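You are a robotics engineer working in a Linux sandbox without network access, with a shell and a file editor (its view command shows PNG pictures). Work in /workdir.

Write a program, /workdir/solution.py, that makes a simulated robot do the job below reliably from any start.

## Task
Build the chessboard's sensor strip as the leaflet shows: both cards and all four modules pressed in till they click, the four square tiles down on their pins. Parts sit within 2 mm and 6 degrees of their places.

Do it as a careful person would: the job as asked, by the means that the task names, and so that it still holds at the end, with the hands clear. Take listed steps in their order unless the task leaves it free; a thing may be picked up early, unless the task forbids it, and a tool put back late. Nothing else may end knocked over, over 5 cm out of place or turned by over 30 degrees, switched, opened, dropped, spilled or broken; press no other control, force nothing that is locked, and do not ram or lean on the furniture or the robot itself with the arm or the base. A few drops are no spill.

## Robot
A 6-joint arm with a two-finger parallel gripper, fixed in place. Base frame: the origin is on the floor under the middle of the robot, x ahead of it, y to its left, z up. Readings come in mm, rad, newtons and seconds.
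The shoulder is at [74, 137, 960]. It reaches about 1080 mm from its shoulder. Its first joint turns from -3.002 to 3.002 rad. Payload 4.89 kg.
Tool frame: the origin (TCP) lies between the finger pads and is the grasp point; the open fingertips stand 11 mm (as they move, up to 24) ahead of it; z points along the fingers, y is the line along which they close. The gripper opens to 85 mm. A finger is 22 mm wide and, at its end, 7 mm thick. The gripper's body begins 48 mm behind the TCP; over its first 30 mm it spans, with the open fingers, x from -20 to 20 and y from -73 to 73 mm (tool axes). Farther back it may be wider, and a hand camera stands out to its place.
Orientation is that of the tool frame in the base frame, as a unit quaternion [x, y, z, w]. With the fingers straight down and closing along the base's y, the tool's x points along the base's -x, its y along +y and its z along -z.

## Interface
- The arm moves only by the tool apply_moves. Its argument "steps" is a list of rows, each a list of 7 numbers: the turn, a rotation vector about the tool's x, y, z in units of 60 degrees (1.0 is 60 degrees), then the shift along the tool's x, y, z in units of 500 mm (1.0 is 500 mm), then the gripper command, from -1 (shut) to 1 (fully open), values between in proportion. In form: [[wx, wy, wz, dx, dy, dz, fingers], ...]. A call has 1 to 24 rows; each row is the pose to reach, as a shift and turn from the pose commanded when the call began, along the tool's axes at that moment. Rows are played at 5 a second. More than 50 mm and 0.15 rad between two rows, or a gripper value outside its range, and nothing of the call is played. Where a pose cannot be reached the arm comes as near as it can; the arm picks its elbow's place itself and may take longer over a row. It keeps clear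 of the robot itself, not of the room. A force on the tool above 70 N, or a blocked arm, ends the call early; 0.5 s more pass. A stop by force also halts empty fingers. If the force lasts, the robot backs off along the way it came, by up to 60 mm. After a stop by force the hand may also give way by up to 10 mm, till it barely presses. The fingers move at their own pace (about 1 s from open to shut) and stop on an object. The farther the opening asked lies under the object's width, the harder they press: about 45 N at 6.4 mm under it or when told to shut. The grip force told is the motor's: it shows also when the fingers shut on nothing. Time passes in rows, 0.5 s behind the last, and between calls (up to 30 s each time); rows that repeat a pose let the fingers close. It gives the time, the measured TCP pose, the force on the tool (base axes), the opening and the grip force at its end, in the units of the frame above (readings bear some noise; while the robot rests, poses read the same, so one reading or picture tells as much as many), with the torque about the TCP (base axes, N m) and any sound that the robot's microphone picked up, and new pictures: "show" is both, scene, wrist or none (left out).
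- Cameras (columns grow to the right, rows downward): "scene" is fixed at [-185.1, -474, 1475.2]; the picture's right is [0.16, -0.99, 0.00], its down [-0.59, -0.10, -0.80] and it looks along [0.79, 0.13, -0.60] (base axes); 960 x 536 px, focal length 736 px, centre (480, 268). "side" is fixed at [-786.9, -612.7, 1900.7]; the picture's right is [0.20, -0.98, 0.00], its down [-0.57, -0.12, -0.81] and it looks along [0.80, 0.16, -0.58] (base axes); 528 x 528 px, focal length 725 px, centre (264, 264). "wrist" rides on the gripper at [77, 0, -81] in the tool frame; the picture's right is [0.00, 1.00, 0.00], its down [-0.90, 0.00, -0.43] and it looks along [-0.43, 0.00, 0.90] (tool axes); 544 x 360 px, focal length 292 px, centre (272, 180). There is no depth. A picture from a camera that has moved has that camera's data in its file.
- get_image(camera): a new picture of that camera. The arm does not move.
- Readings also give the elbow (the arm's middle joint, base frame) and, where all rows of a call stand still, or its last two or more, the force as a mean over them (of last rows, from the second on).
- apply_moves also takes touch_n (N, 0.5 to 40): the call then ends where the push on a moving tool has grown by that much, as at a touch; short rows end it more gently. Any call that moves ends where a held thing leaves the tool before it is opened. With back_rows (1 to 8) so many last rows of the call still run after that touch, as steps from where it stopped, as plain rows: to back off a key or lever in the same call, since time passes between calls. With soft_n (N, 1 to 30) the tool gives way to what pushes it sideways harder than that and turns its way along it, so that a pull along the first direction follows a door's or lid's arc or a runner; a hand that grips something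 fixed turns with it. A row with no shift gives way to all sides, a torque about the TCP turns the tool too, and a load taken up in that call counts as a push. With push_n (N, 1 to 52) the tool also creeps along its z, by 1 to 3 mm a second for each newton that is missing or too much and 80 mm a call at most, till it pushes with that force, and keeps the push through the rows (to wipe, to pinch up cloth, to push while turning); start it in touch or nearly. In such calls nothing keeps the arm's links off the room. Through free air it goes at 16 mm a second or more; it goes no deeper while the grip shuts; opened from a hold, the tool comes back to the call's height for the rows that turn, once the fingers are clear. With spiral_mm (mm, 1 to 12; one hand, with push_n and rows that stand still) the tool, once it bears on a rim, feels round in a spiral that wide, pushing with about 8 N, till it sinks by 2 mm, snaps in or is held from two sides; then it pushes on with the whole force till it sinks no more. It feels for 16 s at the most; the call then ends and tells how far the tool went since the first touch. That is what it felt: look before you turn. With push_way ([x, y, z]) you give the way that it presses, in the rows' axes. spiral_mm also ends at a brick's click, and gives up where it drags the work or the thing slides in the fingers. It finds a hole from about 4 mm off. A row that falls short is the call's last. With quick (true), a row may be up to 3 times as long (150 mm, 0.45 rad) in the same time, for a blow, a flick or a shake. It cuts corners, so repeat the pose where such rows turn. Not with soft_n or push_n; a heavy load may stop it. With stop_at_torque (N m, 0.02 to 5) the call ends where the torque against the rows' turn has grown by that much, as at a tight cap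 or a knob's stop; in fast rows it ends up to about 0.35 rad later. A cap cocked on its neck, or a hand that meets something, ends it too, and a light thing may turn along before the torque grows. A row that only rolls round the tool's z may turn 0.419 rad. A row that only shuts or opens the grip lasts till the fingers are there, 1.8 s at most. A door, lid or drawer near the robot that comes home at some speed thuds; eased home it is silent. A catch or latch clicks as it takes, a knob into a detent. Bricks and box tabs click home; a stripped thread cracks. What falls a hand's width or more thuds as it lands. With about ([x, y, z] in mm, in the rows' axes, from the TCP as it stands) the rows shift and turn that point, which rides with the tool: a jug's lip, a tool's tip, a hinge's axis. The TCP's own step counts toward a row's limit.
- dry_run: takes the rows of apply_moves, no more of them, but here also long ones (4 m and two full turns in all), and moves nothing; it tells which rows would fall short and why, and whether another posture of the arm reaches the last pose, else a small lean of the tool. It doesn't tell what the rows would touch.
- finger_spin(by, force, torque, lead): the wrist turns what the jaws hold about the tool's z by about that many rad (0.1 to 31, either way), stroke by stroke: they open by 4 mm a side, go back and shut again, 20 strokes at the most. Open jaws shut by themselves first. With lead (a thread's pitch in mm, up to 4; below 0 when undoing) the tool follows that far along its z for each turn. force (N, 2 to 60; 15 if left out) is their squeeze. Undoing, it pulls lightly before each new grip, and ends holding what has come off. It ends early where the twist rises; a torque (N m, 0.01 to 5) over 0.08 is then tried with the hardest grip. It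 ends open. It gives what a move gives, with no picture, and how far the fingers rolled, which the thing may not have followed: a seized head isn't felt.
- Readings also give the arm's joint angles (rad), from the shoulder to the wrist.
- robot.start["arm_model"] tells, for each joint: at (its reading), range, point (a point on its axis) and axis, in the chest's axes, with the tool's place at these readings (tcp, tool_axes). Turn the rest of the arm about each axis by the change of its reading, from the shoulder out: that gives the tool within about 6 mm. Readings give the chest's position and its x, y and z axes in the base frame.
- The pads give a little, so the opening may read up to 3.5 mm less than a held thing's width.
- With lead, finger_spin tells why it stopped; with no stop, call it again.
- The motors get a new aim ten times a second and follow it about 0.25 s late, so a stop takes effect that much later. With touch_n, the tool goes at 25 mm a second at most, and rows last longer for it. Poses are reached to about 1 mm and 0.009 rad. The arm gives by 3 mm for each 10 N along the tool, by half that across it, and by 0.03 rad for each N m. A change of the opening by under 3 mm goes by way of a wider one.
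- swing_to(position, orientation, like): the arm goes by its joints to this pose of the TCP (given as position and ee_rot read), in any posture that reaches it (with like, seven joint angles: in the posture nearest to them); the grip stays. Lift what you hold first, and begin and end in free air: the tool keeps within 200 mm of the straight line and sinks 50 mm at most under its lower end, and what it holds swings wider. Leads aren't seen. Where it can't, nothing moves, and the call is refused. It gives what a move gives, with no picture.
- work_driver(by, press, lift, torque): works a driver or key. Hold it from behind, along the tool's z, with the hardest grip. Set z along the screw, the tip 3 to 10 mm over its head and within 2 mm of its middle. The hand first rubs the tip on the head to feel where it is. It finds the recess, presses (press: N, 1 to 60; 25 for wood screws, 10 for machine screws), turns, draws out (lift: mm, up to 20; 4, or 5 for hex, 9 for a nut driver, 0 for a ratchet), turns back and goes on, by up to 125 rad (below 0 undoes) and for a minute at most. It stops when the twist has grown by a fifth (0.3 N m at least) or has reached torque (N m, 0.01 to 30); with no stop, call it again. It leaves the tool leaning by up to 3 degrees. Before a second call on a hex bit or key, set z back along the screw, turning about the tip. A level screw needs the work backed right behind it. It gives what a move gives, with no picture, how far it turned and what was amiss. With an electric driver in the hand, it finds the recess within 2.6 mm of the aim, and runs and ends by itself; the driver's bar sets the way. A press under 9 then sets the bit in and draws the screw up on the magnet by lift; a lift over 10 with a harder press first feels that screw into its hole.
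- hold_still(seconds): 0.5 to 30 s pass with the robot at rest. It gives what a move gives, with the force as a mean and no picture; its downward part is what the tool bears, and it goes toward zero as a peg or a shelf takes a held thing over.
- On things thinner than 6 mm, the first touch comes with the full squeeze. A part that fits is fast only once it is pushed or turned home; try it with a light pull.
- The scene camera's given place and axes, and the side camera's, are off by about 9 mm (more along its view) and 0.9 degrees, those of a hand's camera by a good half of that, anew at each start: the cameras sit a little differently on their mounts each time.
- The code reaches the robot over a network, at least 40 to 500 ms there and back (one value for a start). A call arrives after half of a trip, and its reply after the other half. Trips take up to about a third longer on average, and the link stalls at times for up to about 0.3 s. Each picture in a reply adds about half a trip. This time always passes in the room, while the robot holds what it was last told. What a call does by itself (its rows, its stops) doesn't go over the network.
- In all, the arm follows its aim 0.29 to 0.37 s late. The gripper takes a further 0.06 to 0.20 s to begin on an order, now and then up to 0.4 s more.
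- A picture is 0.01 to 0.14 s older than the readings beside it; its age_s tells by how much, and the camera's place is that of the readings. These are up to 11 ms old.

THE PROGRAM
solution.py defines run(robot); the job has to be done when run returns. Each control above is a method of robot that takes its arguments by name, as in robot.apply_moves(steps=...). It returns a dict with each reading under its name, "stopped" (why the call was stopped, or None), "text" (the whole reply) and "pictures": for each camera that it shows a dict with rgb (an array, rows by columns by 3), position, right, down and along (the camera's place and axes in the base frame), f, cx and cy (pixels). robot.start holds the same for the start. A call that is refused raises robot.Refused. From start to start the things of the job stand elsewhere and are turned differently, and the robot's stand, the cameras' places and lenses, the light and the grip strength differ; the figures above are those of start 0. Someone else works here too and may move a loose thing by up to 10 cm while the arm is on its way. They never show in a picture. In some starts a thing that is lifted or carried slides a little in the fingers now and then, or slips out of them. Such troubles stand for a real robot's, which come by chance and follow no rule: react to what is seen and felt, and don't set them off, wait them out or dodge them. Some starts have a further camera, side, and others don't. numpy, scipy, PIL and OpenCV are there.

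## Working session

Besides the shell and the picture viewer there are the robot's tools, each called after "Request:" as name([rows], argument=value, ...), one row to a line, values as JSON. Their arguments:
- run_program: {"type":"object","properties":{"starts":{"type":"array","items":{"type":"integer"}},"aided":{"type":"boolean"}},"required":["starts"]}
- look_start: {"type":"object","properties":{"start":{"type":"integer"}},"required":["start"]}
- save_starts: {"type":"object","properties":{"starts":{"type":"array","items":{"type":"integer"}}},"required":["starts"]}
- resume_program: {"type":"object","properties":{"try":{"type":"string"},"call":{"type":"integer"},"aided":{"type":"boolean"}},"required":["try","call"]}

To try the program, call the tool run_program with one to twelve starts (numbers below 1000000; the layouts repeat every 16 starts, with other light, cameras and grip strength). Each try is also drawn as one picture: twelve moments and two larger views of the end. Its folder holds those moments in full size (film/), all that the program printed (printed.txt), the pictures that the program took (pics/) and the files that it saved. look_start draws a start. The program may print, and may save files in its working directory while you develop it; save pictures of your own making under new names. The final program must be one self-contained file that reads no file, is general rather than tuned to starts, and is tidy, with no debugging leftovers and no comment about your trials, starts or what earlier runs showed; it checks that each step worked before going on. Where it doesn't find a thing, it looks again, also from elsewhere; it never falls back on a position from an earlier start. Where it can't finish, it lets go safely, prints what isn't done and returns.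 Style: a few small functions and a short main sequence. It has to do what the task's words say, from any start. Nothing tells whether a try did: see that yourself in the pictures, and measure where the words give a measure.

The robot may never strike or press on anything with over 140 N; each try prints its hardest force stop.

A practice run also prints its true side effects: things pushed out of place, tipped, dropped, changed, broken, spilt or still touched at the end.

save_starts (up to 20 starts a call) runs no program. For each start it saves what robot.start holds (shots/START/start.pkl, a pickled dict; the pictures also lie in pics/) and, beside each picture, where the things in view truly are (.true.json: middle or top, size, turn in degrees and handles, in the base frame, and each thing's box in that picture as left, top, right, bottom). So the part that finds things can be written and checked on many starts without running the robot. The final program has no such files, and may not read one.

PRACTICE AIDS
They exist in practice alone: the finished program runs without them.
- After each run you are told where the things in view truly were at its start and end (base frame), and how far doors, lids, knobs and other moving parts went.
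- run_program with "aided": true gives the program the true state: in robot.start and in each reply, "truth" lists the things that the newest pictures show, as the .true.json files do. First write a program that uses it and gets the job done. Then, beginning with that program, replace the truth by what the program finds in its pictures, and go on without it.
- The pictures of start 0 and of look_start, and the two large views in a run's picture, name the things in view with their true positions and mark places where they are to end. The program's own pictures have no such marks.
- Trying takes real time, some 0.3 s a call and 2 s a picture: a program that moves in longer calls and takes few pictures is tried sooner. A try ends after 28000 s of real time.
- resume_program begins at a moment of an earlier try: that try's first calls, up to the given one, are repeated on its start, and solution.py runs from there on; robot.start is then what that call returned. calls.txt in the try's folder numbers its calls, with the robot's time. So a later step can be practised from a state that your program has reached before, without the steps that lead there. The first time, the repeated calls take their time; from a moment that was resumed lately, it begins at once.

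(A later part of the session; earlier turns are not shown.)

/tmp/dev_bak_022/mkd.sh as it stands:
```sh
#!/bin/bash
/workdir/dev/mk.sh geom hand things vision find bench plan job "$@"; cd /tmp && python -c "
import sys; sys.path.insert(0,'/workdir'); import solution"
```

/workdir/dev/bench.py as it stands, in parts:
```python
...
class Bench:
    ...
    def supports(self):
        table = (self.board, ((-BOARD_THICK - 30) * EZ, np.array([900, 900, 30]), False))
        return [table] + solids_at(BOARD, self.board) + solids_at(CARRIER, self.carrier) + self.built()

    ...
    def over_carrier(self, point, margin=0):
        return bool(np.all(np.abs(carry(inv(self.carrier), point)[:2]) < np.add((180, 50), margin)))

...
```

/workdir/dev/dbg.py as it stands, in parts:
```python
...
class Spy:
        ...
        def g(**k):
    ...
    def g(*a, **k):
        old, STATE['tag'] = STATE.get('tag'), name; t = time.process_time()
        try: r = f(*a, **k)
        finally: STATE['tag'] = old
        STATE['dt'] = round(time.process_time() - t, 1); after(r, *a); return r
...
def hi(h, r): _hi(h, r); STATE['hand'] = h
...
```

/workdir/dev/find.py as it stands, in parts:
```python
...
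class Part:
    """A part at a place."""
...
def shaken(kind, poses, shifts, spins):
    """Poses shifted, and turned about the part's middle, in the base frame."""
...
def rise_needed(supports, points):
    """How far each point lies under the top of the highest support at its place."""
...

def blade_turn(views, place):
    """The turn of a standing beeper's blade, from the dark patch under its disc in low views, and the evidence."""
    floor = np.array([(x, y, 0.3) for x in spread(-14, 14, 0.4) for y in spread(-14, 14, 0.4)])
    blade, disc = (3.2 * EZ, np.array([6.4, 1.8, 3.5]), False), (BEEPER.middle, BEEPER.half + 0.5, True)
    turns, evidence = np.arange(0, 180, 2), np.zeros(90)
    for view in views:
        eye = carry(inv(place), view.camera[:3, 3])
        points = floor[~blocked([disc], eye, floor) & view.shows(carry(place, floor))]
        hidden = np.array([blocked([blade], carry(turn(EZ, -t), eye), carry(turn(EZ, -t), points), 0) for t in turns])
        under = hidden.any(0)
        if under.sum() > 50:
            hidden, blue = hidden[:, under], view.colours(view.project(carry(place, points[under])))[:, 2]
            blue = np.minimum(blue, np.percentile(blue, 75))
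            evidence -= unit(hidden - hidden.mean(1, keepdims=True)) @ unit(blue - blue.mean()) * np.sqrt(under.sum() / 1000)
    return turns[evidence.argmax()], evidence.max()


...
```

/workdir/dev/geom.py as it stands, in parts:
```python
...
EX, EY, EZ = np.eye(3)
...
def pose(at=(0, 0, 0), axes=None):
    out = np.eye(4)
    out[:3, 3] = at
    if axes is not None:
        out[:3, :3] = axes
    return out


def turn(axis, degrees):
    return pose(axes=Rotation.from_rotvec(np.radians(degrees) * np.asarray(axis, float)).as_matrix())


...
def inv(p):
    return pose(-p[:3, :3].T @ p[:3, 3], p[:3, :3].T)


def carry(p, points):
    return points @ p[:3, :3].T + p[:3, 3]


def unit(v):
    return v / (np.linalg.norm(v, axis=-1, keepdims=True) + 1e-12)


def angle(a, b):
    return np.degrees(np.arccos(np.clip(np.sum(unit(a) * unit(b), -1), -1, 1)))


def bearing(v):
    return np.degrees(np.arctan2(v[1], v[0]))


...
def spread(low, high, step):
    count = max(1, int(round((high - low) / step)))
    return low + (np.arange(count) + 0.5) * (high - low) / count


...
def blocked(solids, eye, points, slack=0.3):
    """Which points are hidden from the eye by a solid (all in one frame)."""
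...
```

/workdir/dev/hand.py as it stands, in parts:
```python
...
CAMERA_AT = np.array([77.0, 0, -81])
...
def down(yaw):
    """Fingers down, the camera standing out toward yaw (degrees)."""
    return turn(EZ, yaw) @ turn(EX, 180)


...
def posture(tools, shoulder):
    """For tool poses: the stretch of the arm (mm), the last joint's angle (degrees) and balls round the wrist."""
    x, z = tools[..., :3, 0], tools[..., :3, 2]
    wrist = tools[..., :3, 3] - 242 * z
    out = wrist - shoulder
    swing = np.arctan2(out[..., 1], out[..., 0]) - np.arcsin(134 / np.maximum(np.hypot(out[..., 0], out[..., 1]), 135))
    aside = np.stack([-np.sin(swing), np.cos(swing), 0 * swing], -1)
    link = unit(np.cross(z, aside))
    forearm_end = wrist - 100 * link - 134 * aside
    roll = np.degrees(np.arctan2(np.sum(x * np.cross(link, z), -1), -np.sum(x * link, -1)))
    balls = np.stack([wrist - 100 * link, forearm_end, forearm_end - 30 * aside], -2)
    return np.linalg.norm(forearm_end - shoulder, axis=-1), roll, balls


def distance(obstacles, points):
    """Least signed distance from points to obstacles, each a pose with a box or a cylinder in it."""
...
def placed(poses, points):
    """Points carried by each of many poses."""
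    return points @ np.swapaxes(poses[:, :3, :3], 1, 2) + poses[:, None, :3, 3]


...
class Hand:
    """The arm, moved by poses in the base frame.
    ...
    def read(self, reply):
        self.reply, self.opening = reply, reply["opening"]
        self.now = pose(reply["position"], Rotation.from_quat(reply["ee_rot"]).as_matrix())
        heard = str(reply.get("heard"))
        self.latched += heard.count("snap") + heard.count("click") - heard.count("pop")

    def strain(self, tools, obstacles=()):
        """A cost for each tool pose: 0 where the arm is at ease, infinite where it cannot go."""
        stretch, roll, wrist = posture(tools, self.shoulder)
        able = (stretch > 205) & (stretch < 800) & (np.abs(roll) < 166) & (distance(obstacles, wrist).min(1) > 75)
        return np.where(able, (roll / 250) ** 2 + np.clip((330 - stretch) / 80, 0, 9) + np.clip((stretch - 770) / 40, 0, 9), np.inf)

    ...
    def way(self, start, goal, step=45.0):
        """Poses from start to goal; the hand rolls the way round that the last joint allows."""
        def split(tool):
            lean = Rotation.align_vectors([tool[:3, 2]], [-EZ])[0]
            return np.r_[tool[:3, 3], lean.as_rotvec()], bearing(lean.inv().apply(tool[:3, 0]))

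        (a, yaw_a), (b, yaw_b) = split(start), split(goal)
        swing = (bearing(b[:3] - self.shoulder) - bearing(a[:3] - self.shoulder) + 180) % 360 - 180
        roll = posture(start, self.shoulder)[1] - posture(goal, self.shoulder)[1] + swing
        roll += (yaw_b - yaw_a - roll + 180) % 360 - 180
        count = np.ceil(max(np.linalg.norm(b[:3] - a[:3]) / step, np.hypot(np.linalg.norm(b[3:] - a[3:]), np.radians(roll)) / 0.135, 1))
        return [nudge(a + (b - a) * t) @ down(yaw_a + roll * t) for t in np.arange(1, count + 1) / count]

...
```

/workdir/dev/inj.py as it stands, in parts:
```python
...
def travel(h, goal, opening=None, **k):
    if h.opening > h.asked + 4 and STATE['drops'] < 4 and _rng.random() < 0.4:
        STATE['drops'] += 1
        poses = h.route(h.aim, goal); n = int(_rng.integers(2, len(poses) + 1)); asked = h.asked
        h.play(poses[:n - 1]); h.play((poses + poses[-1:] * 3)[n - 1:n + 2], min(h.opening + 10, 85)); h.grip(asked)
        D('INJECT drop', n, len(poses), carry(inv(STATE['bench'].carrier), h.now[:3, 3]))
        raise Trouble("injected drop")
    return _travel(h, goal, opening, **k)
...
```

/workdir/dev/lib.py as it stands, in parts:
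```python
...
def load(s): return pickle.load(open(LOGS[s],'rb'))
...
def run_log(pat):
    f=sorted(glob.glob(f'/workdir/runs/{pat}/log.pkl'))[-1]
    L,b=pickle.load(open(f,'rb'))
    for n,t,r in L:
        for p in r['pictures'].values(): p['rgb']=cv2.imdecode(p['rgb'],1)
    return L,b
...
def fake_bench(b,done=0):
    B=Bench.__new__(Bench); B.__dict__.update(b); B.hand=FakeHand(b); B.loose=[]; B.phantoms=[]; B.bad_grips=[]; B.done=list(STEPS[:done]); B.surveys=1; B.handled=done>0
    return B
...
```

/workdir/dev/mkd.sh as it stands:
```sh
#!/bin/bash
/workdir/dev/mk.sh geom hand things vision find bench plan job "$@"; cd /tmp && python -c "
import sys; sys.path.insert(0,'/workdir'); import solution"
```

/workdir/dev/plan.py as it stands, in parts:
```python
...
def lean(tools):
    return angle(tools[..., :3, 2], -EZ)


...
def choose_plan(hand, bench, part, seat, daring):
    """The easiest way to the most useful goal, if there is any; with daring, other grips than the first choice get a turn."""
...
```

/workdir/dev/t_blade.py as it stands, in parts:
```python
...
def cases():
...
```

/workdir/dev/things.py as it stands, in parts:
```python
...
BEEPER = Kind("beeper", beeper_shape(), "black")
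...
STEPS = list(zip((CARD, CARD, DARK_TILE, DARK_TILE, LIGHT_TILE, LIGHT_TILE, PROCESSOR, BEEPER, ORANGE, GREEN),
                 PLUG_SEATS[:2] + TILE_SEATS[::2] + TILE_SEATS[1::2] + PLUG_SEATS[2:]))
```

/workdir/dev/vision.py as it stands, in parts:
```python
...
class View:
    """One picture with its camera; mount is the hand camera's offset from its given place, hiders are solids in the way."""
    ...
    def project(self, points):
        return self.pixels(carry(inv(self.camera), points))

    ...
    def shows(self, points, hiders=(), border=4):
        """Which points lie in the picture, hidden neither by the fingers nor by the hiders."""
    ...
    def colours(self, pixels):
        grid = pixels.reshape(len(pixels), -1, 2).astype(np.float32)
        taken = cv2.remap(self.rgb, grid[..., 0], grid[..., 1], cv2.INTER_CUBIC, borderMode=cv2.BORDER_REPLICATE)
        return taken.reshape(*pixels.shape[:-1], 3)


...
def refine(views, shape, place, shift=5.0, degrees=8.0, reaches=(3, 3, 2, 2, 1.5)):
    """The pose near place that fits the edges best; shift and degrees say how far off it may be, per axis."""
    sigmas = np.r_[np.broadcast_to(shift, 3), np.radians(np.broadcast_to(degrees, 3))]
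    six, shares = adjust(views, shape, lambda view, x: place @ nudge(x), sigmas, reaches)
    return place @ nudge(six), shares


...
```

View /tmp/a.png

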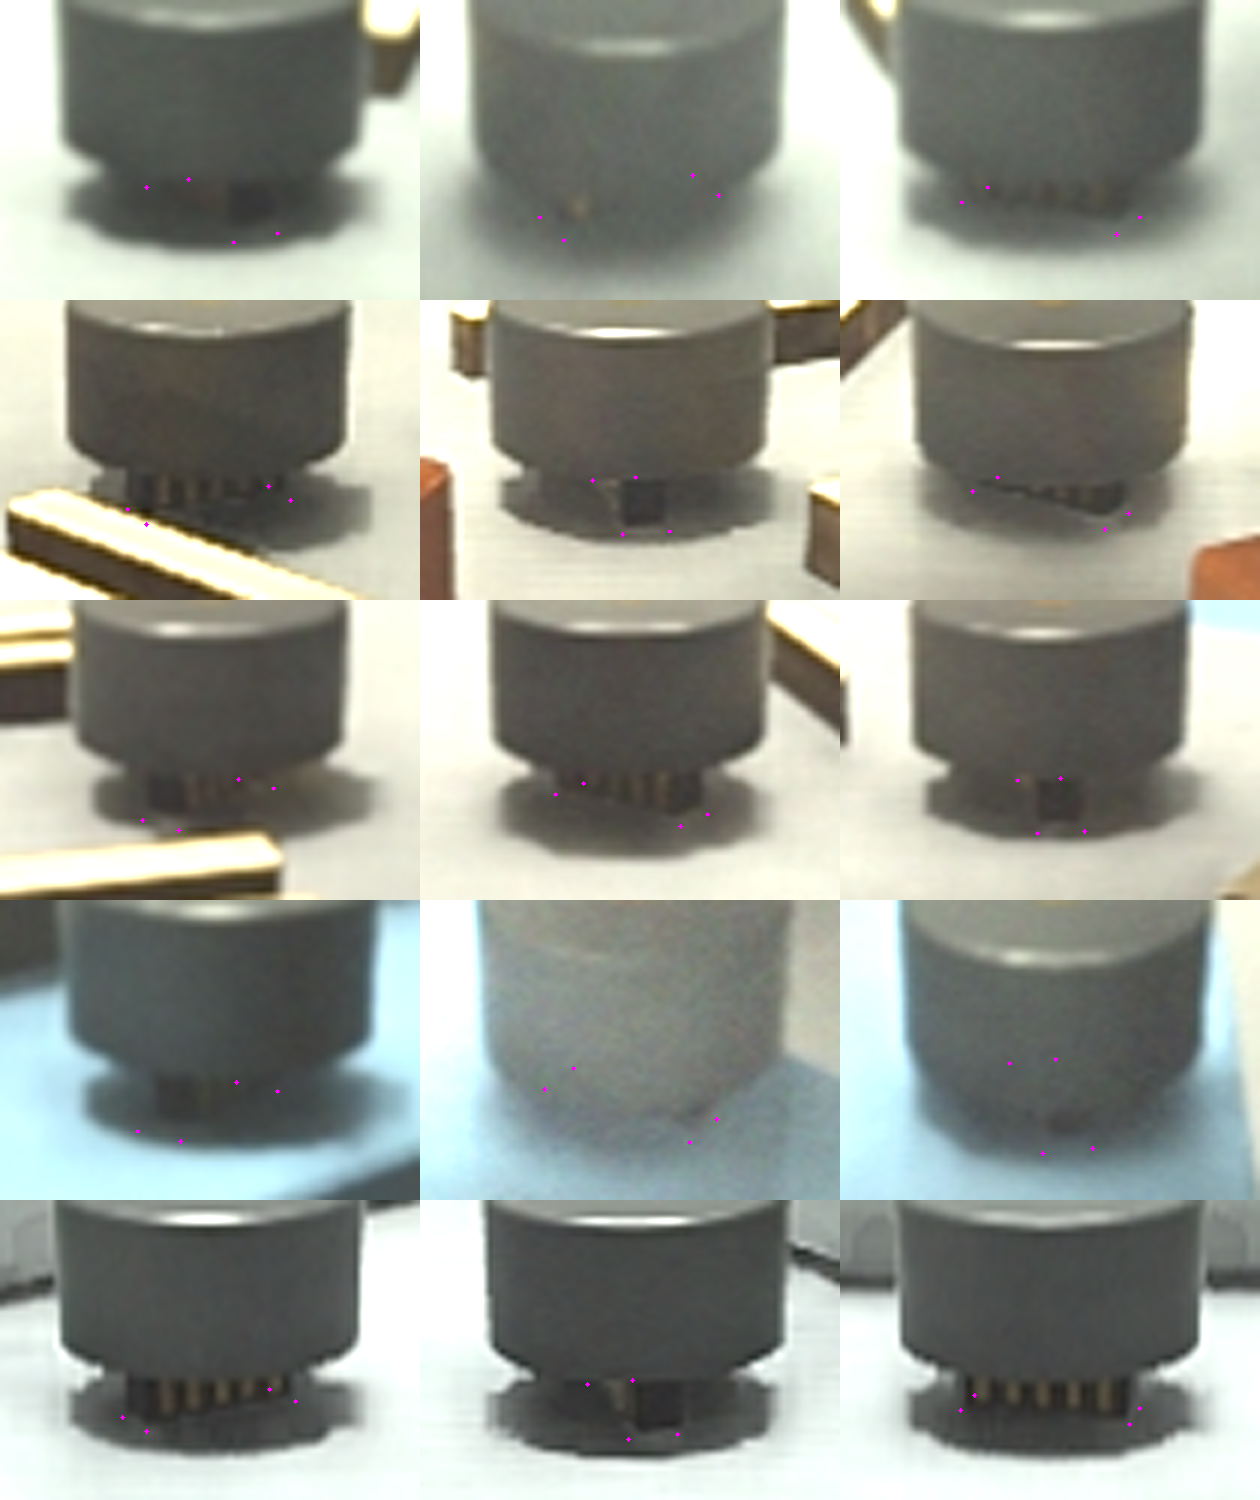

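```bash
cd /workdir/dev && cat > t_blade2.py <<'E'
from t_blade import *
def bt(views, place0, align=True, half=(6.4,1.8), z0=0.3, pct=75, radial=False, grow=0.5):
    floor = np.array([(x, y, z0) for x in spread(-14, 14, 0.4) for y in spread(-14, 14, 0.4)])
    blade, disc = (3.2 * EZ, np.array([*half, 3.5]), False), (BEEPER.middle, BEEPER.half + grow, True)
    turns, evidence = np.arange(0, 180, 2), np.zeros(90)
    for view in views:
        place = refine([view], BEEPER.shape, place0, 1.0, 0.01, (3,2,2,1.5))[0] if align else place0
        eye = carry(inv(place), view.camera[:3, 3])
        points = floor[~blocked([disc], eye, floor) & view.shows(carry(place, floor))]
        hidden = np.array([blocked([blade], carry(turn(EZ, -t), eye), carry(turn(EZ, -t), points), 0) for t in turns])
        under = hidden.any(0)
        if under.sum() > 50:
            hidden, blue = hidden[:, under]*1.0, view.colours(view.project(carry(place, points[under])))[:, 2]
            blue = np.minimum(blue, np.percentile(blue, pct))
            evidence -= unit(hidden - hidden.mean(1, keepdims=True)) @ unit(blue - blue.mean()) * np.sqrt(under.sum() / 1000)
    return turns[evidence.argmax()], evidence.max()
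CS=[(n,[View(r,mount=m) for r in R],P,y) for n,R,m,P,y in cases()]
def test(**k):
    out=[]
    for name,V,P,yaw in CS:
        t,e=bt(V,P,**k); out.append((e,(bearing(P[:3,0])+t-yaw+90)%180-90))
    out=np.array(out); g=out[:,0]>0.6
    print(k,'n',g.sum(),'rms %.1f max %.0f mean ev %.2f'%(np.sqrt(np.mean(out[g,1]**2)),np.abs(out[g,1]).max(),out[g,0].mean()),out[g,1].round().astype(int).tolist(),flush=True)
if __name__=='__main__':
    test(align=False); test(); test(half=(7,2)); test(half=(7,2),z0=0); test(half=(6.8,2),pct=60); test(half=(6.4,2),pct=90)
E
python t_blade2.py
```

```text
{'align': False} n 27 rms 5.4 max 18 mean ev 1.64 [5, -3, 2, 1, 1, -6, 4, 18, 0, 1, 4, 7, -1, 0, 8, -3, 1, 3, 0, 1, 11, 4, -2, 7, 4, -1, -1]
{} n 27 rms 2.1 max 5 mean ev 1.75 [3, -1, 2, 1, -3, -4, 4, 0, 0, 3, 0, 1, -1, 0, 2, 3, 1, -1, 2, 1, 5, 2, 0, 1, 0, 1, 1]
{'half': (7, 2)} n 27 rms 4.5 max 12 mean ev 1.79 [5, 3, 6, -1, 3, 12, 2, 0, 6, 5, 0, 3, 3, 2, 6, -3, 5, -1, 0, 3, 9, -2, 0, 7, 2, -1, 3]
{'half': (7, 2), 'z0': 0} n 28 rms 17.4 max 83 mean ev 1.72 [1, 3, 6, -3, 1, 12, 12, 16, 16, 5, 0, 7, -3, 83, 2, 14, -7, 7, -9, 0, 3, 9, -2, -4, 11, 2, -5, 5]
{'half': (6.8, 2), 'pct': 60} n 27 rms 3.5 max 9 mean ev 1.75 [3, 3, 2, -1, 1, -8, 0, -2, 2, 3, 0, 5, -3, 0, 4, -1, 5, -5, 0, 3, 9, -2, 0, -1, 2, -3, 3]
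{'half': (6.4, 2), 'pct': 90} n 27 rms 4.6 max 14 mean ev 1.68 [5, 1, 2, 1, 1, 14, 6, 10, 6, 3, 2, 1, 1, -2, 6, 3, 1, -1, 2, 1, 9, 0, 0, 1, 0, -1, 3]
```

```bash
cd /workdir/dev && python - <<'E'
def sub(f,a,b,n=1):
    s=open(f).read(); assert s.count(a)==1,(f,a,s.count(a)); open(f,'w').write(s.replace(a,b))
sub('find.py','def blade_turn(views, place):','def blade_turn(views, near):')
sub('find.py','''    for view in views:
        eye = carry(inv(place), view.camera[:3, 3])
        points = floor''','''    for view in views:
        place = refine([view], BEEPER.shape, near, 1.0, 0.01, (3, 2, 2, 1.5))[0]
        eye = carry(inv(place), view.camera[:3, 3])
        points = floor''')
E
cat > t_where.py <<'E'
from lib import *
import json
rows=[]
for s in range(16):
    f=glob.glob(f'/workdir/shots/{s}/pics/*scene*.true.json')+glob.glob(f'/workdir/shots/*{s}/*scene*.true.json')
    if s==0: print(f, str(json.load(open(f[0])))[:300])
E
python t_where.py; for d in ../runs/023_*; do grep -m1 survey $d/dbg.txt | grep -o "[a-z]*:[0-9.]*([-0-9,]*)" | sed -E 's/:[0-9.]*//' | tr '\n' ' '; echo; done; grep -h " dry " ../runs/023_start34/dbg.txt ../runs/023_start41/dbg.txt | cut -c1-150 | sed -n '1p;6p;12p;13p;18p;24p'; grep -n " dry " -B2 -A2 ../runs/023_start41/dbg.txt | grep -v " dry " | cut -c1-140
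```

```text
['/workdir/shots/0/pics/000_scene.true.json'] {'time_s': 0.0, 'things': [{'name': 'dark square tile', 'centre': [804.0, -411.0, 758.0], 'size': [53.0, 53.0, 10.0], 'yaw': -49.0, 'tilt': 29, 'foot_top_z': [740.0, 776.0], 'box': [522, 256, 565, 280]}, {'name': 'light square tile', 'centre': [858.0, -51.0, 754.0], 'size': [53.0, 53.0, 10.0], 'yaw'
lig(-394,-58,0) lig(-160,-116,5) dar(-101,158,3) dar(-64,-74,5) pro(0,-151,11) gre(67,-85,13) ora(225,33,14) sen(334,175,0) sen(143,-64,11) bee(273,68,13) 
lig(-278,189,-1) lig(-193,-128,5) dar(-373,114,5) dar(62,-121,5) pro(323,-50,11) gre(-102,-79,13) ora(164,-55,13) sen(270,129,11) sen(70,162,8) bee(-3,130,12) 
lig(-361,31,5) lig(-183,-139,5) dar(-58,-50,5) dar(-234,66,4) pro(222,-63,11) gre(43,-194,-6) ora(350,-76,13) sen(247,-175,-4) sen(328,-178,-2) bee(78,-93,12) 
lig(36,171,0) lig(-56,-104,5) dar(-234,-8,5) dar(-163,-139,4) pro(153,-168,5) gre(82,-190,0) ora(405,2,-5) sen(293,180,0) sen(340,-134,11) bee(315,-58,12) 
lig(-286,-55,4) lig(-225,-160,3) dar(-101,-167,0) dar(-384,108,4) pro(372,106,11) gre(141,-44,13) ora(109,-181,-5) sen(36,-103,12) sen(352,-109,10) bee(-50,-75,12) 
lig(-404,40,0) lig(-69,-86,5) dar(-249,160,2) dar(-234,-35,5) pro(202,124,12) gre(-65,191,0) ora(398,-110,0) sen(163,-46,11) sen(277,176,-2) bee(155,-189,-2) 
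lig(-356,-34,5) lig(-219,-124,4) dar(-81,-108,5) dar(-312,162,1) pro(395,-90,4) gre(140,-182,0) ora(334,-99,14) sen(84,-105,12) sen(70,140,11) bee(310,190,0) 
lig(-418,102,-8) lig(-410,-41,-1) dar(-255,-14,4) dar(49,-103,4) pro(260,128,11) gre(119,-180,0) ora(247,-46,13) sen(349,140,10) sen(423,-6,-5) bee(219,70,12) 
lig(-119,162,2) lig(-412,79,-7) dar(-394,-56,1) dar(-272,70,5) pro(292,174,-2) gre(98,-142,13) ora(300,-136,13) sen(376,-78,11) sen(261,53,10) bee(6,-40,12) 
lig(-306,-87,6) lig(-254,52,5) dar(-64,162,2) dar(-165,-104,5) pro(269,-53,11) gre(-56,-35,12) ora(395,-93,0) sen(43,-100,11) sen(198,-146,11) bee(276,-169,0) 
lig(-249,-116,5) lig(-103,162,2) dar(-392,117,1) dar(-204,162,2) pro(46,-61,11) gre(-103,-148,13) ora(150,151,13) sen(398,-41,0) sen(306,162,6) bee(39,-173,-1) 
lig(-386,-106,3) lig(-131,-63,5) dar(-181,168,1) dar(-32,-56,5) pro(233,-173,-2) gre(409,-37,0) ora(135,-151,13) sen(208,135,12) sen(142,-43,11) bee(-34,-122,12) 
[39 99]   dry would fall short: row 6, 7, 8, 9, 10, 11, 12, 13, 14, 15, 16, 17 (row 6: the arm would meet the robot's body; short by 1.0 mm and 0.14 r
[44 99]   dry would fall short: row 7, 8, 9, 10, 11, 12, 13, 14, 15, 16, 17, 18, 19 (row 7: the arm would meet the robot's body; short by 1.0 mm and 0
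[50 99]   dry would fall short: row 7, 8, 9, 10, 11, 12, 13, 14, 15, 16, 17, 18 (row 7: the arm would meet the robot's body; short by 1.0 mm and 0.279
[158 418]   dry would fall short: row 10, 11, 12, 13, 14, 15, 16, 17, 18 (row 10: the arm would meet the robot's body; short by 2.0 mm and 0.105 rad; 
[163 418]   dry would fall short: row 9, 10, 11, 12, 13, 14, 15, 16 (row 9: the arm would meet the robot's body; short by 1.0 mm and 0.052 rad; no cle
[173 434]   dry would fall short: row 19, 20, 21, 22, 23 (row 19: the arm would meet the robot's body; short by 1.0 mm and 0.07 rad; no clear posture 
83-[152 405]     press 20 [   0.3    1.1   -0.8    0.2    0.1 -180. ] [-1.5, 2.2, 6.0]
84-[153 406]   on top True processor module 3
97-[175 439]   blade 32 0.27 [30, 31, 31]
98-[175 439] == examine beeper 1.84 [ 277. -170.   -2.] tilt 0 ERR [ -0.9   0.7   0.4 -68.1   0. ] 0
```

```bash
cd /workdir/dev && cat mk.sh && cat > t_body.py <<'E'
import pickle
def run(robot):
    hand = Hand(robot); hand.ceiling = 822; rng = np.random.default_rng(int(robot.start['position'][0]*100)); out = []
    hand.travel(pose((480, -250, 1000)) @ down(150))
    while len(out) < 500:
        r, b = rng.uniform(300, 620), np.radians(rng.uniform(-80, -10)); l, d = rng.uniform(0, 66), rng.uniform(0, 360)
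        tool = pose((r*np.cos(b), r*np.sin(b), rng.uniform(745, 900))) @ turn((np.cos(np.radians(d)), np.sin(np.radians(d)), 0), l) @ down(rng.uniform(0, 360))
        stretch, roll, _ = posture(tool, hand.shoulder)
        if not (150 < stretch < 420 and abs(roll) < 166): continue
        poses = hand.way(hand.aim, tool)
        chosen = np.unique(np.linspace(len(poses) - 1, 0, 12).round().astype(int))
        try: rep = robot.dry_run(steps=hand.rows([poses[k] for k in chosen]))
        except robot.Refused: continue
        out.append(([poses[k] for k in chosen], rep.get('would fall short'), rep['text']))
    pickle.dump((hand.shoulder, robot.start['arm_model'], robot.start['chest position'], out), open('body.pkl', 'wb'))
E
./mk.sh geom hand t_body
```

```text
#!/bin/bash
cd /workdir/dev; : > ../solution.py
for f in "$@"; do cat $f.py >> ../solution.py; printf '\n\n' >> ../solution.py; done
python - <<'P'
s=open('/workdir/solution.py').read().rstrip('\n')+'\n'
open('/workdir/solution.py','w').write(s)
P
```

Request:
run_program(starts=[2,9], aided=true)

```text
start 2: the program ran to its end; ended at 48 s after 501 calls; force stops 0; side effects: none; picture: runs/024_start2/film.png
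truly, at the start (base frame, mm): dark square tile middle [520.0, -189.0, 759.0], turned -46.0 degrees; light square tile middle [546.0, -37.0, 759.0], turned -16.0 degrees; dark square tile middle [728.0, -146.0, 759.0], turned -154.0 degrees; light square tile middle [793.0, -32.0, 759.0], turned -153.0 degrees; sensor card middle [156.0, -372.0, 751.0], turned -159.0 degrees; sensor card middle [216.0, -317.0, 749.0], turned 42.0 degrees; processor module middle [313.0, -378.0, 763.0], turned -54.0 degrees; beeper middle [393.0, -255.0, 763.0], turned -89.0 degrees; orange terminal block middle [212.0, -458.0, 764.0], turned -66.0 degrees; green terminal block middle [345.0, -161.0, 748.0], turned 158.0 degrees; strip carrier middle [546.0, -297.0, 778.0], turned -135.0 degrees; sensor kit board middle [514.0, -265.0, 750.0], turned -135.0 degrees; sensor strip leaflet middle [689.0, -554.0, 873.0], turned -136.0 degrees
truly, at the end (base frame, mm): dark square tile middle [520.0, -189.0, 759.0], turned -46.0 degrees; light square tile middle [546.0, -37.0, 759.0], turned -16.0 degrees; dark square tile middle [728.0, -146.0, 759.0], turned -154.0 degrees; light square tile middle [793.0, -32.0, 759.0], turned -153.0 degrees; sensor card middle [156.0, -372.0, 751.0], turned -159.0 degrees; sensor card middle [216.0, -317.0, 749.0], turned 42.0 degrees; processor module middle [313.0, -378.0, 763.0], turned -54.0 degrees; beeper middle [393.0, -255.0, 763.0], turned -89.0 degrees; orange terminal block middle [212.0, -458.0, 764.0], turned -66.0 degrees; green terminal block middle [345.0, -161.0, 748.0], turned 158.0 degrees; strip carrier middle [546.0, -297.0, 778.0], turned -135.0 degrees; sensor kit board middle [514.0, -265.0, 750.0], turned -135.0 degrees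; sensor strip leaflet middle [689.0, -554.0, 873.0], turned -136.0 degrees

start 9: the program ran to its end; ended at 48 s after 501 calls; force stops 0; side effects: none; picture: runs/024_start9/film.png
truly, at the start (base frame, mm): dark square tile middle [640.0, -440.0, 756.0], turned 162.0 degrees; light square tile middle [696.0, -228.0, 759.0], turned 54.0 degrees; dark square tile middle [523.0, -180.0, 759.0], turned 81.0 degrees; light square tile middle [634.0, -92.0, 759.0], turned 139.0 degrees; sensor card middle [377.0, -332.0, 764.0], turned 98.0 degrees; sensor card middle [235.0, -409.0, 764.0], turned -72.0 degrees; processor module middle [250.0, -525.0, 763.0], turned 26.0 degrees; beeper middle [163.0, -447.0, 749.0], turned 167.0 degrees; orange terminal block middle [133.0, -584.0, 750.0], turned -159.0 degrees; green terminal block middle [494.0, -306.0, 764.0], turned -125.0 degrees
truly, at the end (base frame, mm): dark square tile middle [640.0, -440.0, 756.0], turned 162.0 degrees; light square tile middle [696.0, -228.0, 759.0], turned 54.0 degrees; dark square tile middle [523.0, -180.0, 759.0], turned 81.0 degrees; light square tile middle [634.0, -92.0, 759.0], turned 139.0 degrees; sensor card middle [377.0, -332.0, 764.0], turned 98.0 degrees; sensor card middle [235.0, -409.0, 764.0], turned -72.0 degrees; processor module middle [250.0, -525.0, 763.0], turned 26.0 degrees; beeper middle [163.0, -447.0, 749.0], turned 167.0 degrees; orange terminal block middle [133.0, -584.0, 750.0], turned -159.0 degrees; green terminal block middle [494.0, -306.0, 764.0], turned -125.0 degrees; sensor kit board middle [479.0, -371.0, 750.0], turned -135.0 degrees; strip carrier middle [511.0, -403.0, 778.0], turned -135.0 degrees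; sensor strip leaflet middle [730.0, -571.0, 873.0], turned -136.0 degrees
```

```bash
cd /workdir/dev && ./mkd.sh dbg && cat > t_body2.py <<'E'
from lib import *
import re
X=[]
for s in (2,9):
    sh,am,chest,out=pickle.load(open(f'/workdir/runs/024_start{s}/body.pkl','rb'))
    print(sh,chest)
    for poses,fs,text in out:
        rows=[int(x) for x in re.findall(r'\d+',fs.split('(')[0])] if fs else []
        if fs and len(X)%400==0: print(fs[:260])
        first=min(rows) if rows else 99
        for k,p in enumerate(poses):
            if k+1>first: break
            st,roll,balls=posture(p,sh); wrist=p[:3,3]-242*p[:3,2]
            X.append((k+1==first,'body' in (fs or ''),st,roll,np.hypot(*(wrist-sh)[:2]),wrist[2]-960,np.hypot(*(balls[1]-sh)[:2]),balls[1][2]-960,lean(p),np.hypot(*(p[:2,3]-sh[:2])),k==len(poses)-1, np.hypot(*(carry(p,CAMERA_AT)-sh)[:2])))
X=np.array(X,float); bad=X[:,0]>0
print(len(X),bad.sum(),(bad&(X[:,1]>0)).sum())
for lo in range(150,440,15):
    m=(X[:,2]>=lo)&(X[:,2]<lo+15); print(lo,m.sum(),(m&bad).sum(),end=' | ')
import matplotlib; matplotlib.use('Agg'); import matplotlib.pyplot as plt
f,a=plt.subplots(2,2,figsize=(13,10))
for ax,(i,j,n) in zip(a.ravel(),((6,7,'forearm end r,z'),(4,5,'wrist r,z'),(2,8,'stretch,lean'),(2,3,'stretch,roll'))):
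    ax.plot(X[~bad,i],X[~bad,j],'g.',ms=2); ax.plot(X[bad,i],X[bad,j],'r.',ms=5); ax.set_title(n)
plt.tight_layout(); plt.savefig('/tmp/a.png',dpi=85)
E
python t_body2.py
```

```text
[ 60.    0.  959.9] [0.0, 0.0, 959.9]
[ 60.   -0.2 959.9] [-0.0, -0.2, 959.9]
10374 110 110
150 47 4 | 165 83 7 | 180 122 8 | 195 158 10 | 210 172 5 | 225 237 10 | 240 310 12 | 255 316 6 | 270 370 10 | 285 455 4 | 300 501 6 | 315 617 1 | 330 667 7 | 345 745 2 | 360 822 5 | 375 847 3 | 390 936 4 | 405 927 1 | 420 842 0 | 435 793 0 | Traceback (most recent call last):
  File "/workdir/dev/t_body2.py", line 19, in <module>
    import matplotlib; matplotlib.use('Agg'); import matplotlib.pyplot as plt
    ^^^^^^^^^^^^^^^^^
ModuleNotFoundError: No module named 'matplotlib'
```

```bash
cd /workdir/dev && python - <<'E'
s=open('t_body2.py').read()
s=s[:s.index('import matplotlib')]+'''
def scatter(i,j,n):
    im=np.full((420,600,3),255,np.uint8); lo=X[:,[i,j]].min(0); hi=X[:,[i,j]].max(0)
    P=((X[:,[i,j]]-lo)/(hi-lo)*(570,-380)+(20,400)).astype(int)
    for p in P[~bad]: cv2.circle(im,tuple(map(int,p)),1,(0,170,0),-1)
    for p in P[bad]: cv2.circle(im,tuple(map(int,p)),3,(0,0,255),-1)
    cv2.putText(im,'%s x %.0f..%.0f y %.0f..%.0f'%(n,lo[0],hi[0],lo[1],hi[1]),(5,15),0,0.5,(0,0,0),1); return im
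I=[scatter(*a) for a in ((6,7,'forearm end r,z'),(4,5,'wrist r,z'),(4,8,'wrist r,lean'),(2,3,'stretch,roll'))]
cv2.imwrite('/tmp/a.png',np.vstack([np.hstack(I[:2]),np.hstack(I[2:])]))
'''
open('t_body2.py','w').write(s)
E
python t_body2.py >/dev/null
```

```text
(no output)
```

View /tmp/a.png

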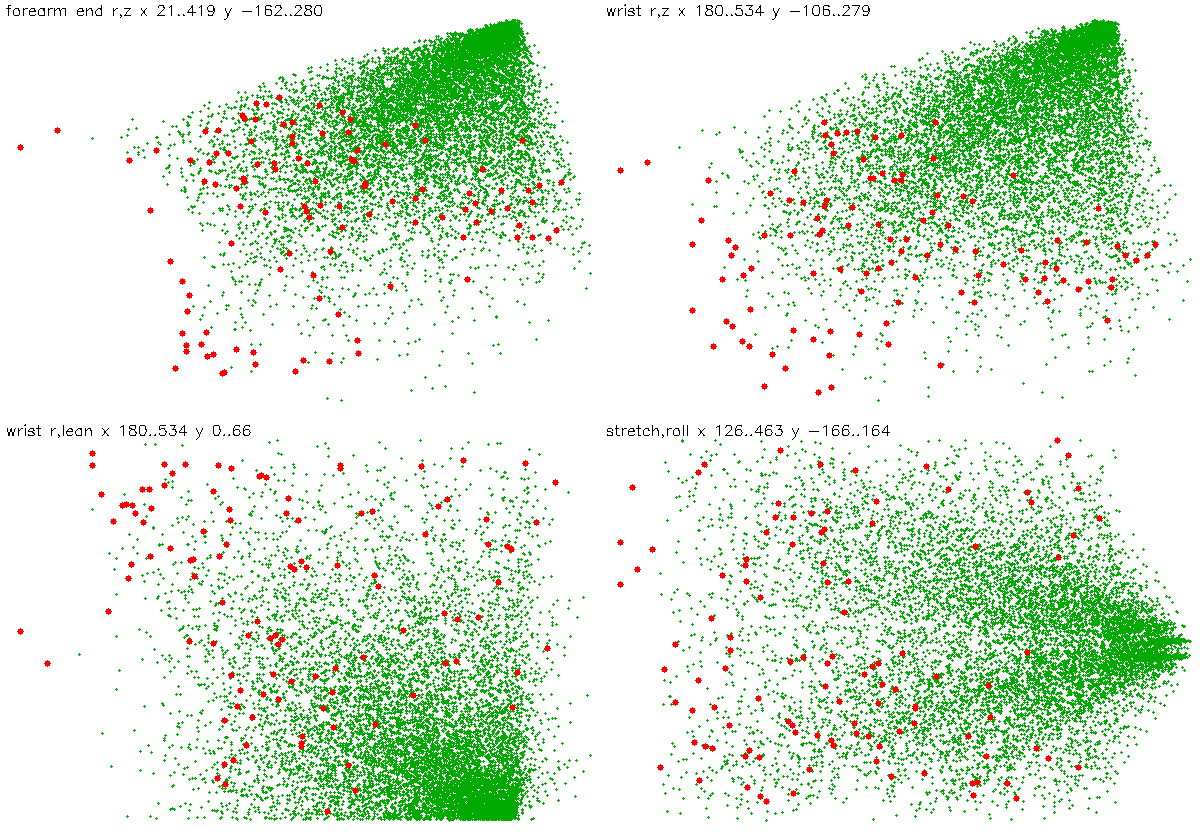

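```bash
cd /workdir/dev && python - <<'E'
s=open('t_body2.py').read()
s=s.replace("np.hypot(*(carry(p,CAMERA_AT)-sh)[:2])))","np.hypot(*(carry(p,CAMERA_AT)-sh)[:2]),*p[:3,3],*wrist,*balls[1],*balls[0]))")
s=s.replace("((6,7,'forearm end r,z'),(4,5,'wrist r,z'),(4,8,'wrist r,lean'),(2,3,'stretch,roll'))","((12,13,'tcp xy'),(15,16,'wrist xy'),(18,19,'forearm end xy'),(21,22,'link xy'))")
open('t_body2.py','w').write(s)
E
python t_body2.py >/dev/null
```

```text
(no output)
```

View /tmp/a.png

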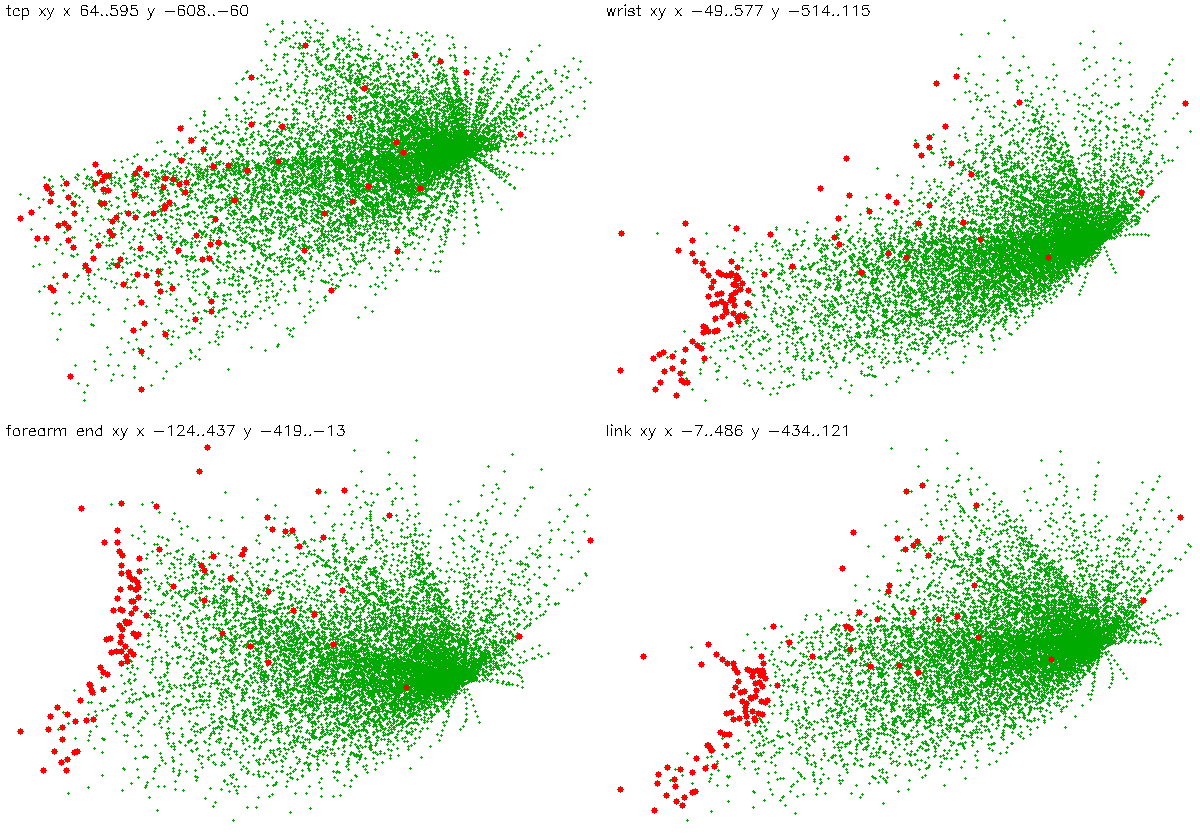

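```bash
cd /workdir/dev && python - <<'E'
s=open('t_body2.py').read()
s=s.replace("*balls[1],*balls[0]))","*balls[1],*balls[0],bearing(balls[1]-sh),np.degrees(np.arctan2(balls[1][2]-sh[2],np.hypot(*(balls[1]-sh)[:2]))),np.hypot(*wrist[:2]),np.hypot(*balls[0][:2])))")
s=s.replace("((12,13,'tcp xy'),(15,16,'wrist xy'),(18,19,'forearm end xy'),(21,22,'link xy'))","((24,2,'swing,stretch'),(24,25,'swing,elev'),(26,17,'wrist r0,z'),(27,23,'link r0,z'))")
s+='''
sw=X[:,24]
for lo in range(-116,-86,2):
    m=(sw>=lo)&(sw<lo+2); print(lo,m.sum(),(m&bad).sum(),end=' | ')
print(); o=bad&(sw>-96); print(X[o][:,[24,2,3,8,26,17,27,23]].round().astype(int))
'''
open('t_body2.py','w').write(s)
E
python t_body2.py | tail -42
```

```text
[ 60.    0.  959.9] [0.0, 0.0, 959.9]
[ 60.   -0.2 959.9] [-0.0, -0.2, 959.9]
10374 110 110
150 47 4 | 165 83 7 | 180 122 8 | 195 158 10 | 210 172 5 | 225 237 10 | 240 310 12 | 255 316 6 | 270 370 10 | 285 455 4 | 300 501 6 | 315 617 1 | 330 667 7 | 345 745 2 | 360 822 5 | 375 847 3 | 390 936 4 | 405 927 1 | 420 842 0 | 435 793 0 | -116 10 7 | -114 25 18 | -112 36 25 | -110 28 8 | -108 42 7 | -106 44 0 | -104 50 0 | -102 53 1 | -100 55 1 | -98 74 0 | -96 73 0 | -94 81 0 | -92 119 3 | -90 79 0 | -88 125 2 | 
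[[ -66  249  -30   57  348  915  303  831]
 [ -82  209 -111   57  302  908  258  829]
 [ -71  221  155   61  356  866  280  839]
 [ -86  228 -143   21  372  987  296 1023]
 [ -62  227  -29   56  395  910  316  943]
 [ -91  213   84   45  320  925  267  854]
 [ -87  133  123   33  230 1087  195 1091]
 [ -54  191  -84   62  338  886  264  850]
 [ -92  177 -102   60  307  900  242  862]
 [ -75  145   69   52  303  981  247  920]
 [ -87  172  -45   64  267  945  239  855]
 [ -32  180   10   52  298  908  245  834]
 [ -62  278 -115   61  426 1012  346 1050]
 [ -26  173  136   46  321  945  260  877]
 [ -52  150 -120   55  301  976  252  901]
 [ -55  343 -111   62  505  975  417 1005]
 [ -91  189  -35   55  286  929  246  848]
 [ -74  159  -14   62  316  867  244  875]
 [ -36  385   62   62  551 1000  460 1028]
 [ -58  126   39   36  291 1077  234 1018]
 [ -45  209 -145   57  315  913  271  829]
 [ -18  398 -120   59  572 1012  478  995]
 [ -28  203 -106   60  390  964  303  950]
 [ -52  247   87   52  365  923  313  845]
 [ -59  126   75   42  303 1015  243  959]
 [ -55  136   52   44  306 1001  249  936]
 [ -80  265  -82   60  366  920  314  843]
 [ -76  279  -65   53  384  932  333  852]]
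```

View /tmp/a.png

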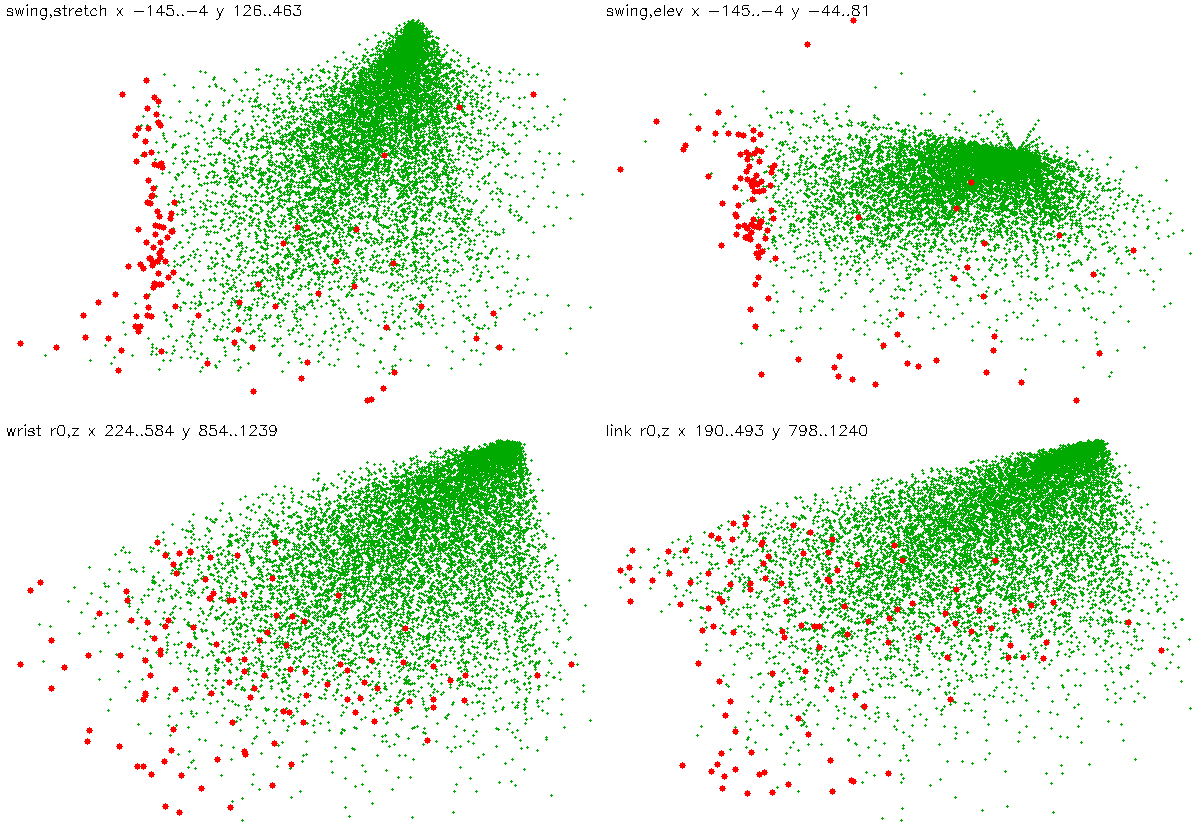

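```bash
cd /workdir/dev && python - <<'E'
def sub(f,a,b,n=1):
    s=open(f).read(); assert s.count(a)==1,(f,a,s.count(a)); open(f,'w').write(s.replace(a,b))
sub('hand.py','''    """For tool poses: the stretch of the arm (mm), the last joint's angle (degrees) and balls round the wrist."""''','''    """For tool poses: the arm's stretch (mm), its first and last joint's angles (degrees) and balls round the wrist."""''')
sub('hand.py','axis=-1), roll, balls','axis=-1), np.degrees(swing), roll, balls')
sub('hand.py','''        stretch, roll, wrist = posture(tools, self.shoulder)
        able = (stretch > 205) & (stretch < 800) & (np.abs(roll) < 166) & (distance(obstacles, wrist).min(1) > 75)
''','''        stretch, swing, roll, wrist = posture(tools, self.shoulder)
        able = (stretch > 190) & (stretch < 800) & (swing > -106) & (np.abs(roll) < 166) & (distance(obstacles, wrist).min(1) > 75)
''')
sub('hand.py','posture(start, self.shoulder)[1] - posture(goal, self.shoulder)[1] + swing','posture(start, self.shoulder)[2] - posture(goal, self.shoulder)[2] + swing')
E
cat > t_mc.py <<'E'
from lib import *
rng=np.random.default_rng(int(sys.argv[1])); T0=time.time(); res=[]
BS=[run_log(f'023_start{s}')[1] for s in range(32,44)]
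def rest(B,kind,x,y,att):
    """quasi-static drop: lowest middle over small tilts"""
    base=pose(carry(B.board,np.array([x,y,0.])))@turn(EZ,rng.uniform(0,360))@att@pose(-kind.middle)
    P=base[None]; S=B.supports(); pts=np.vstack([kind.corners,kind.shape.spots[::3]])
    def low(P):
        P=P.copy(); P[:,2,3]+=rise_needed(S,placed(P,pts)).max(1); return P
    P=low(P)
    for k in range(25):
        Q=low(shaken(kind,np.repeat(P,24,0),0,rng.normal(0,0.03,(24,3))*(1,1,0))); h=placed(Q,kind.middle[None])[:,0,2]
        if h.min()<placed(P,kind.middle[None])[0,0,2]-0.02: P=Q[h.argmin()][None]
    return P[0]
while time.time()-T0<float(sys.argv[2]):
    i=rng.integers(12); k=rng.integers(10); B=fake_bench(BS[i],k); kind,seat=STEPS[k]
    while True:
        x=rng.uniform(-430,80) if kind.flat else rng.uniform(-130,430); y=rng.uniform(-197,195)
        p=carry(B.board,np.array([x,y,10.]))
        if not B.over_carrier(p,kind.radius+5) and distance(B.hand.tall,p[None])[0]>kind.radius and (abs(x)>330 or abs(y)>110 or rng.random()<0.3): break
    att=np.eye(4) if kind.flat else [np.eye(4),turn(EX,34),turn(EX,90),turn(EX,180)][rng.choice(4,p=(.55,.2,.2,.05))]
    part=Part(kind,rest(B,kind,x,y,att)); B.loose=[part]
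    r=choose_plan(B.hand,B,part,B.carrier@seat,0)
    out='none' if r is None else 'final' if r.final else 'rest'
    res.append(out)
    if r is None: print(32+i,kind.name[:10],carry(inv(B.board),part.middle).round(),'tilt',round(angle(part.place[:3,2],EZ)),'yaw',round(bearing((inv(B.board)@part.place)[:3,0])%180),'reach',round(np.hypot(*(part.middle[:2]-(60,0)))),'tall',round(distance(B.hand.tall,part.middle[None])[0]),flush=True); pickle.dump((i,k,part.place),open(f'/tmp/mc_{sys.argv[1]}_{len(res)}.pkl','wb'))
print({o:res.count(o) for o in set(res)})
E
rm -f /tmp/mc_*.pkl; (OMP_NUM_THREADS=1 python t_mc.py 1 520 > /tmp/o1 2>&1 & OMP_NUM_THREADS=1 python t_mc.py 2 520 > /tmp/o2 2>&1; wait); cat /tmp/o1 /tmp/o2
```

```text
39 sensor car [ 418. -146.   -3.] tilt 43 yaw 21 reach 461 tall 200
38 orange ter [ 28. 171.  -4.] tilt 113 yaw 156 reach 894 tall 90
35 processor  [147. 173.  -3.] tilt 38 yaw 145 reach 882 tall 79
43 processor  [378. 147.   8.] tilt 43 yaw 8 reach 785 tall 58
{'rest': 35, 'final': 139, 'none': 4}
42 dark squar [-398.  191.   -9.] tilt 0 yaw 146 reach 1021 tall 200
40 sensor car [ 424. -142.   -4.] tilt 38 yaw 16 reach 579 tall 200
35 light squa [-338.  188.   -9.] tilt 0 yaw 8 reach 1013 tall 200
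35 green term [ 407. -119.   -3.] tilt 50 yaw 178 reach 651 tall 200
{'rest': 31, 'final': 149, 'none': 4}
```

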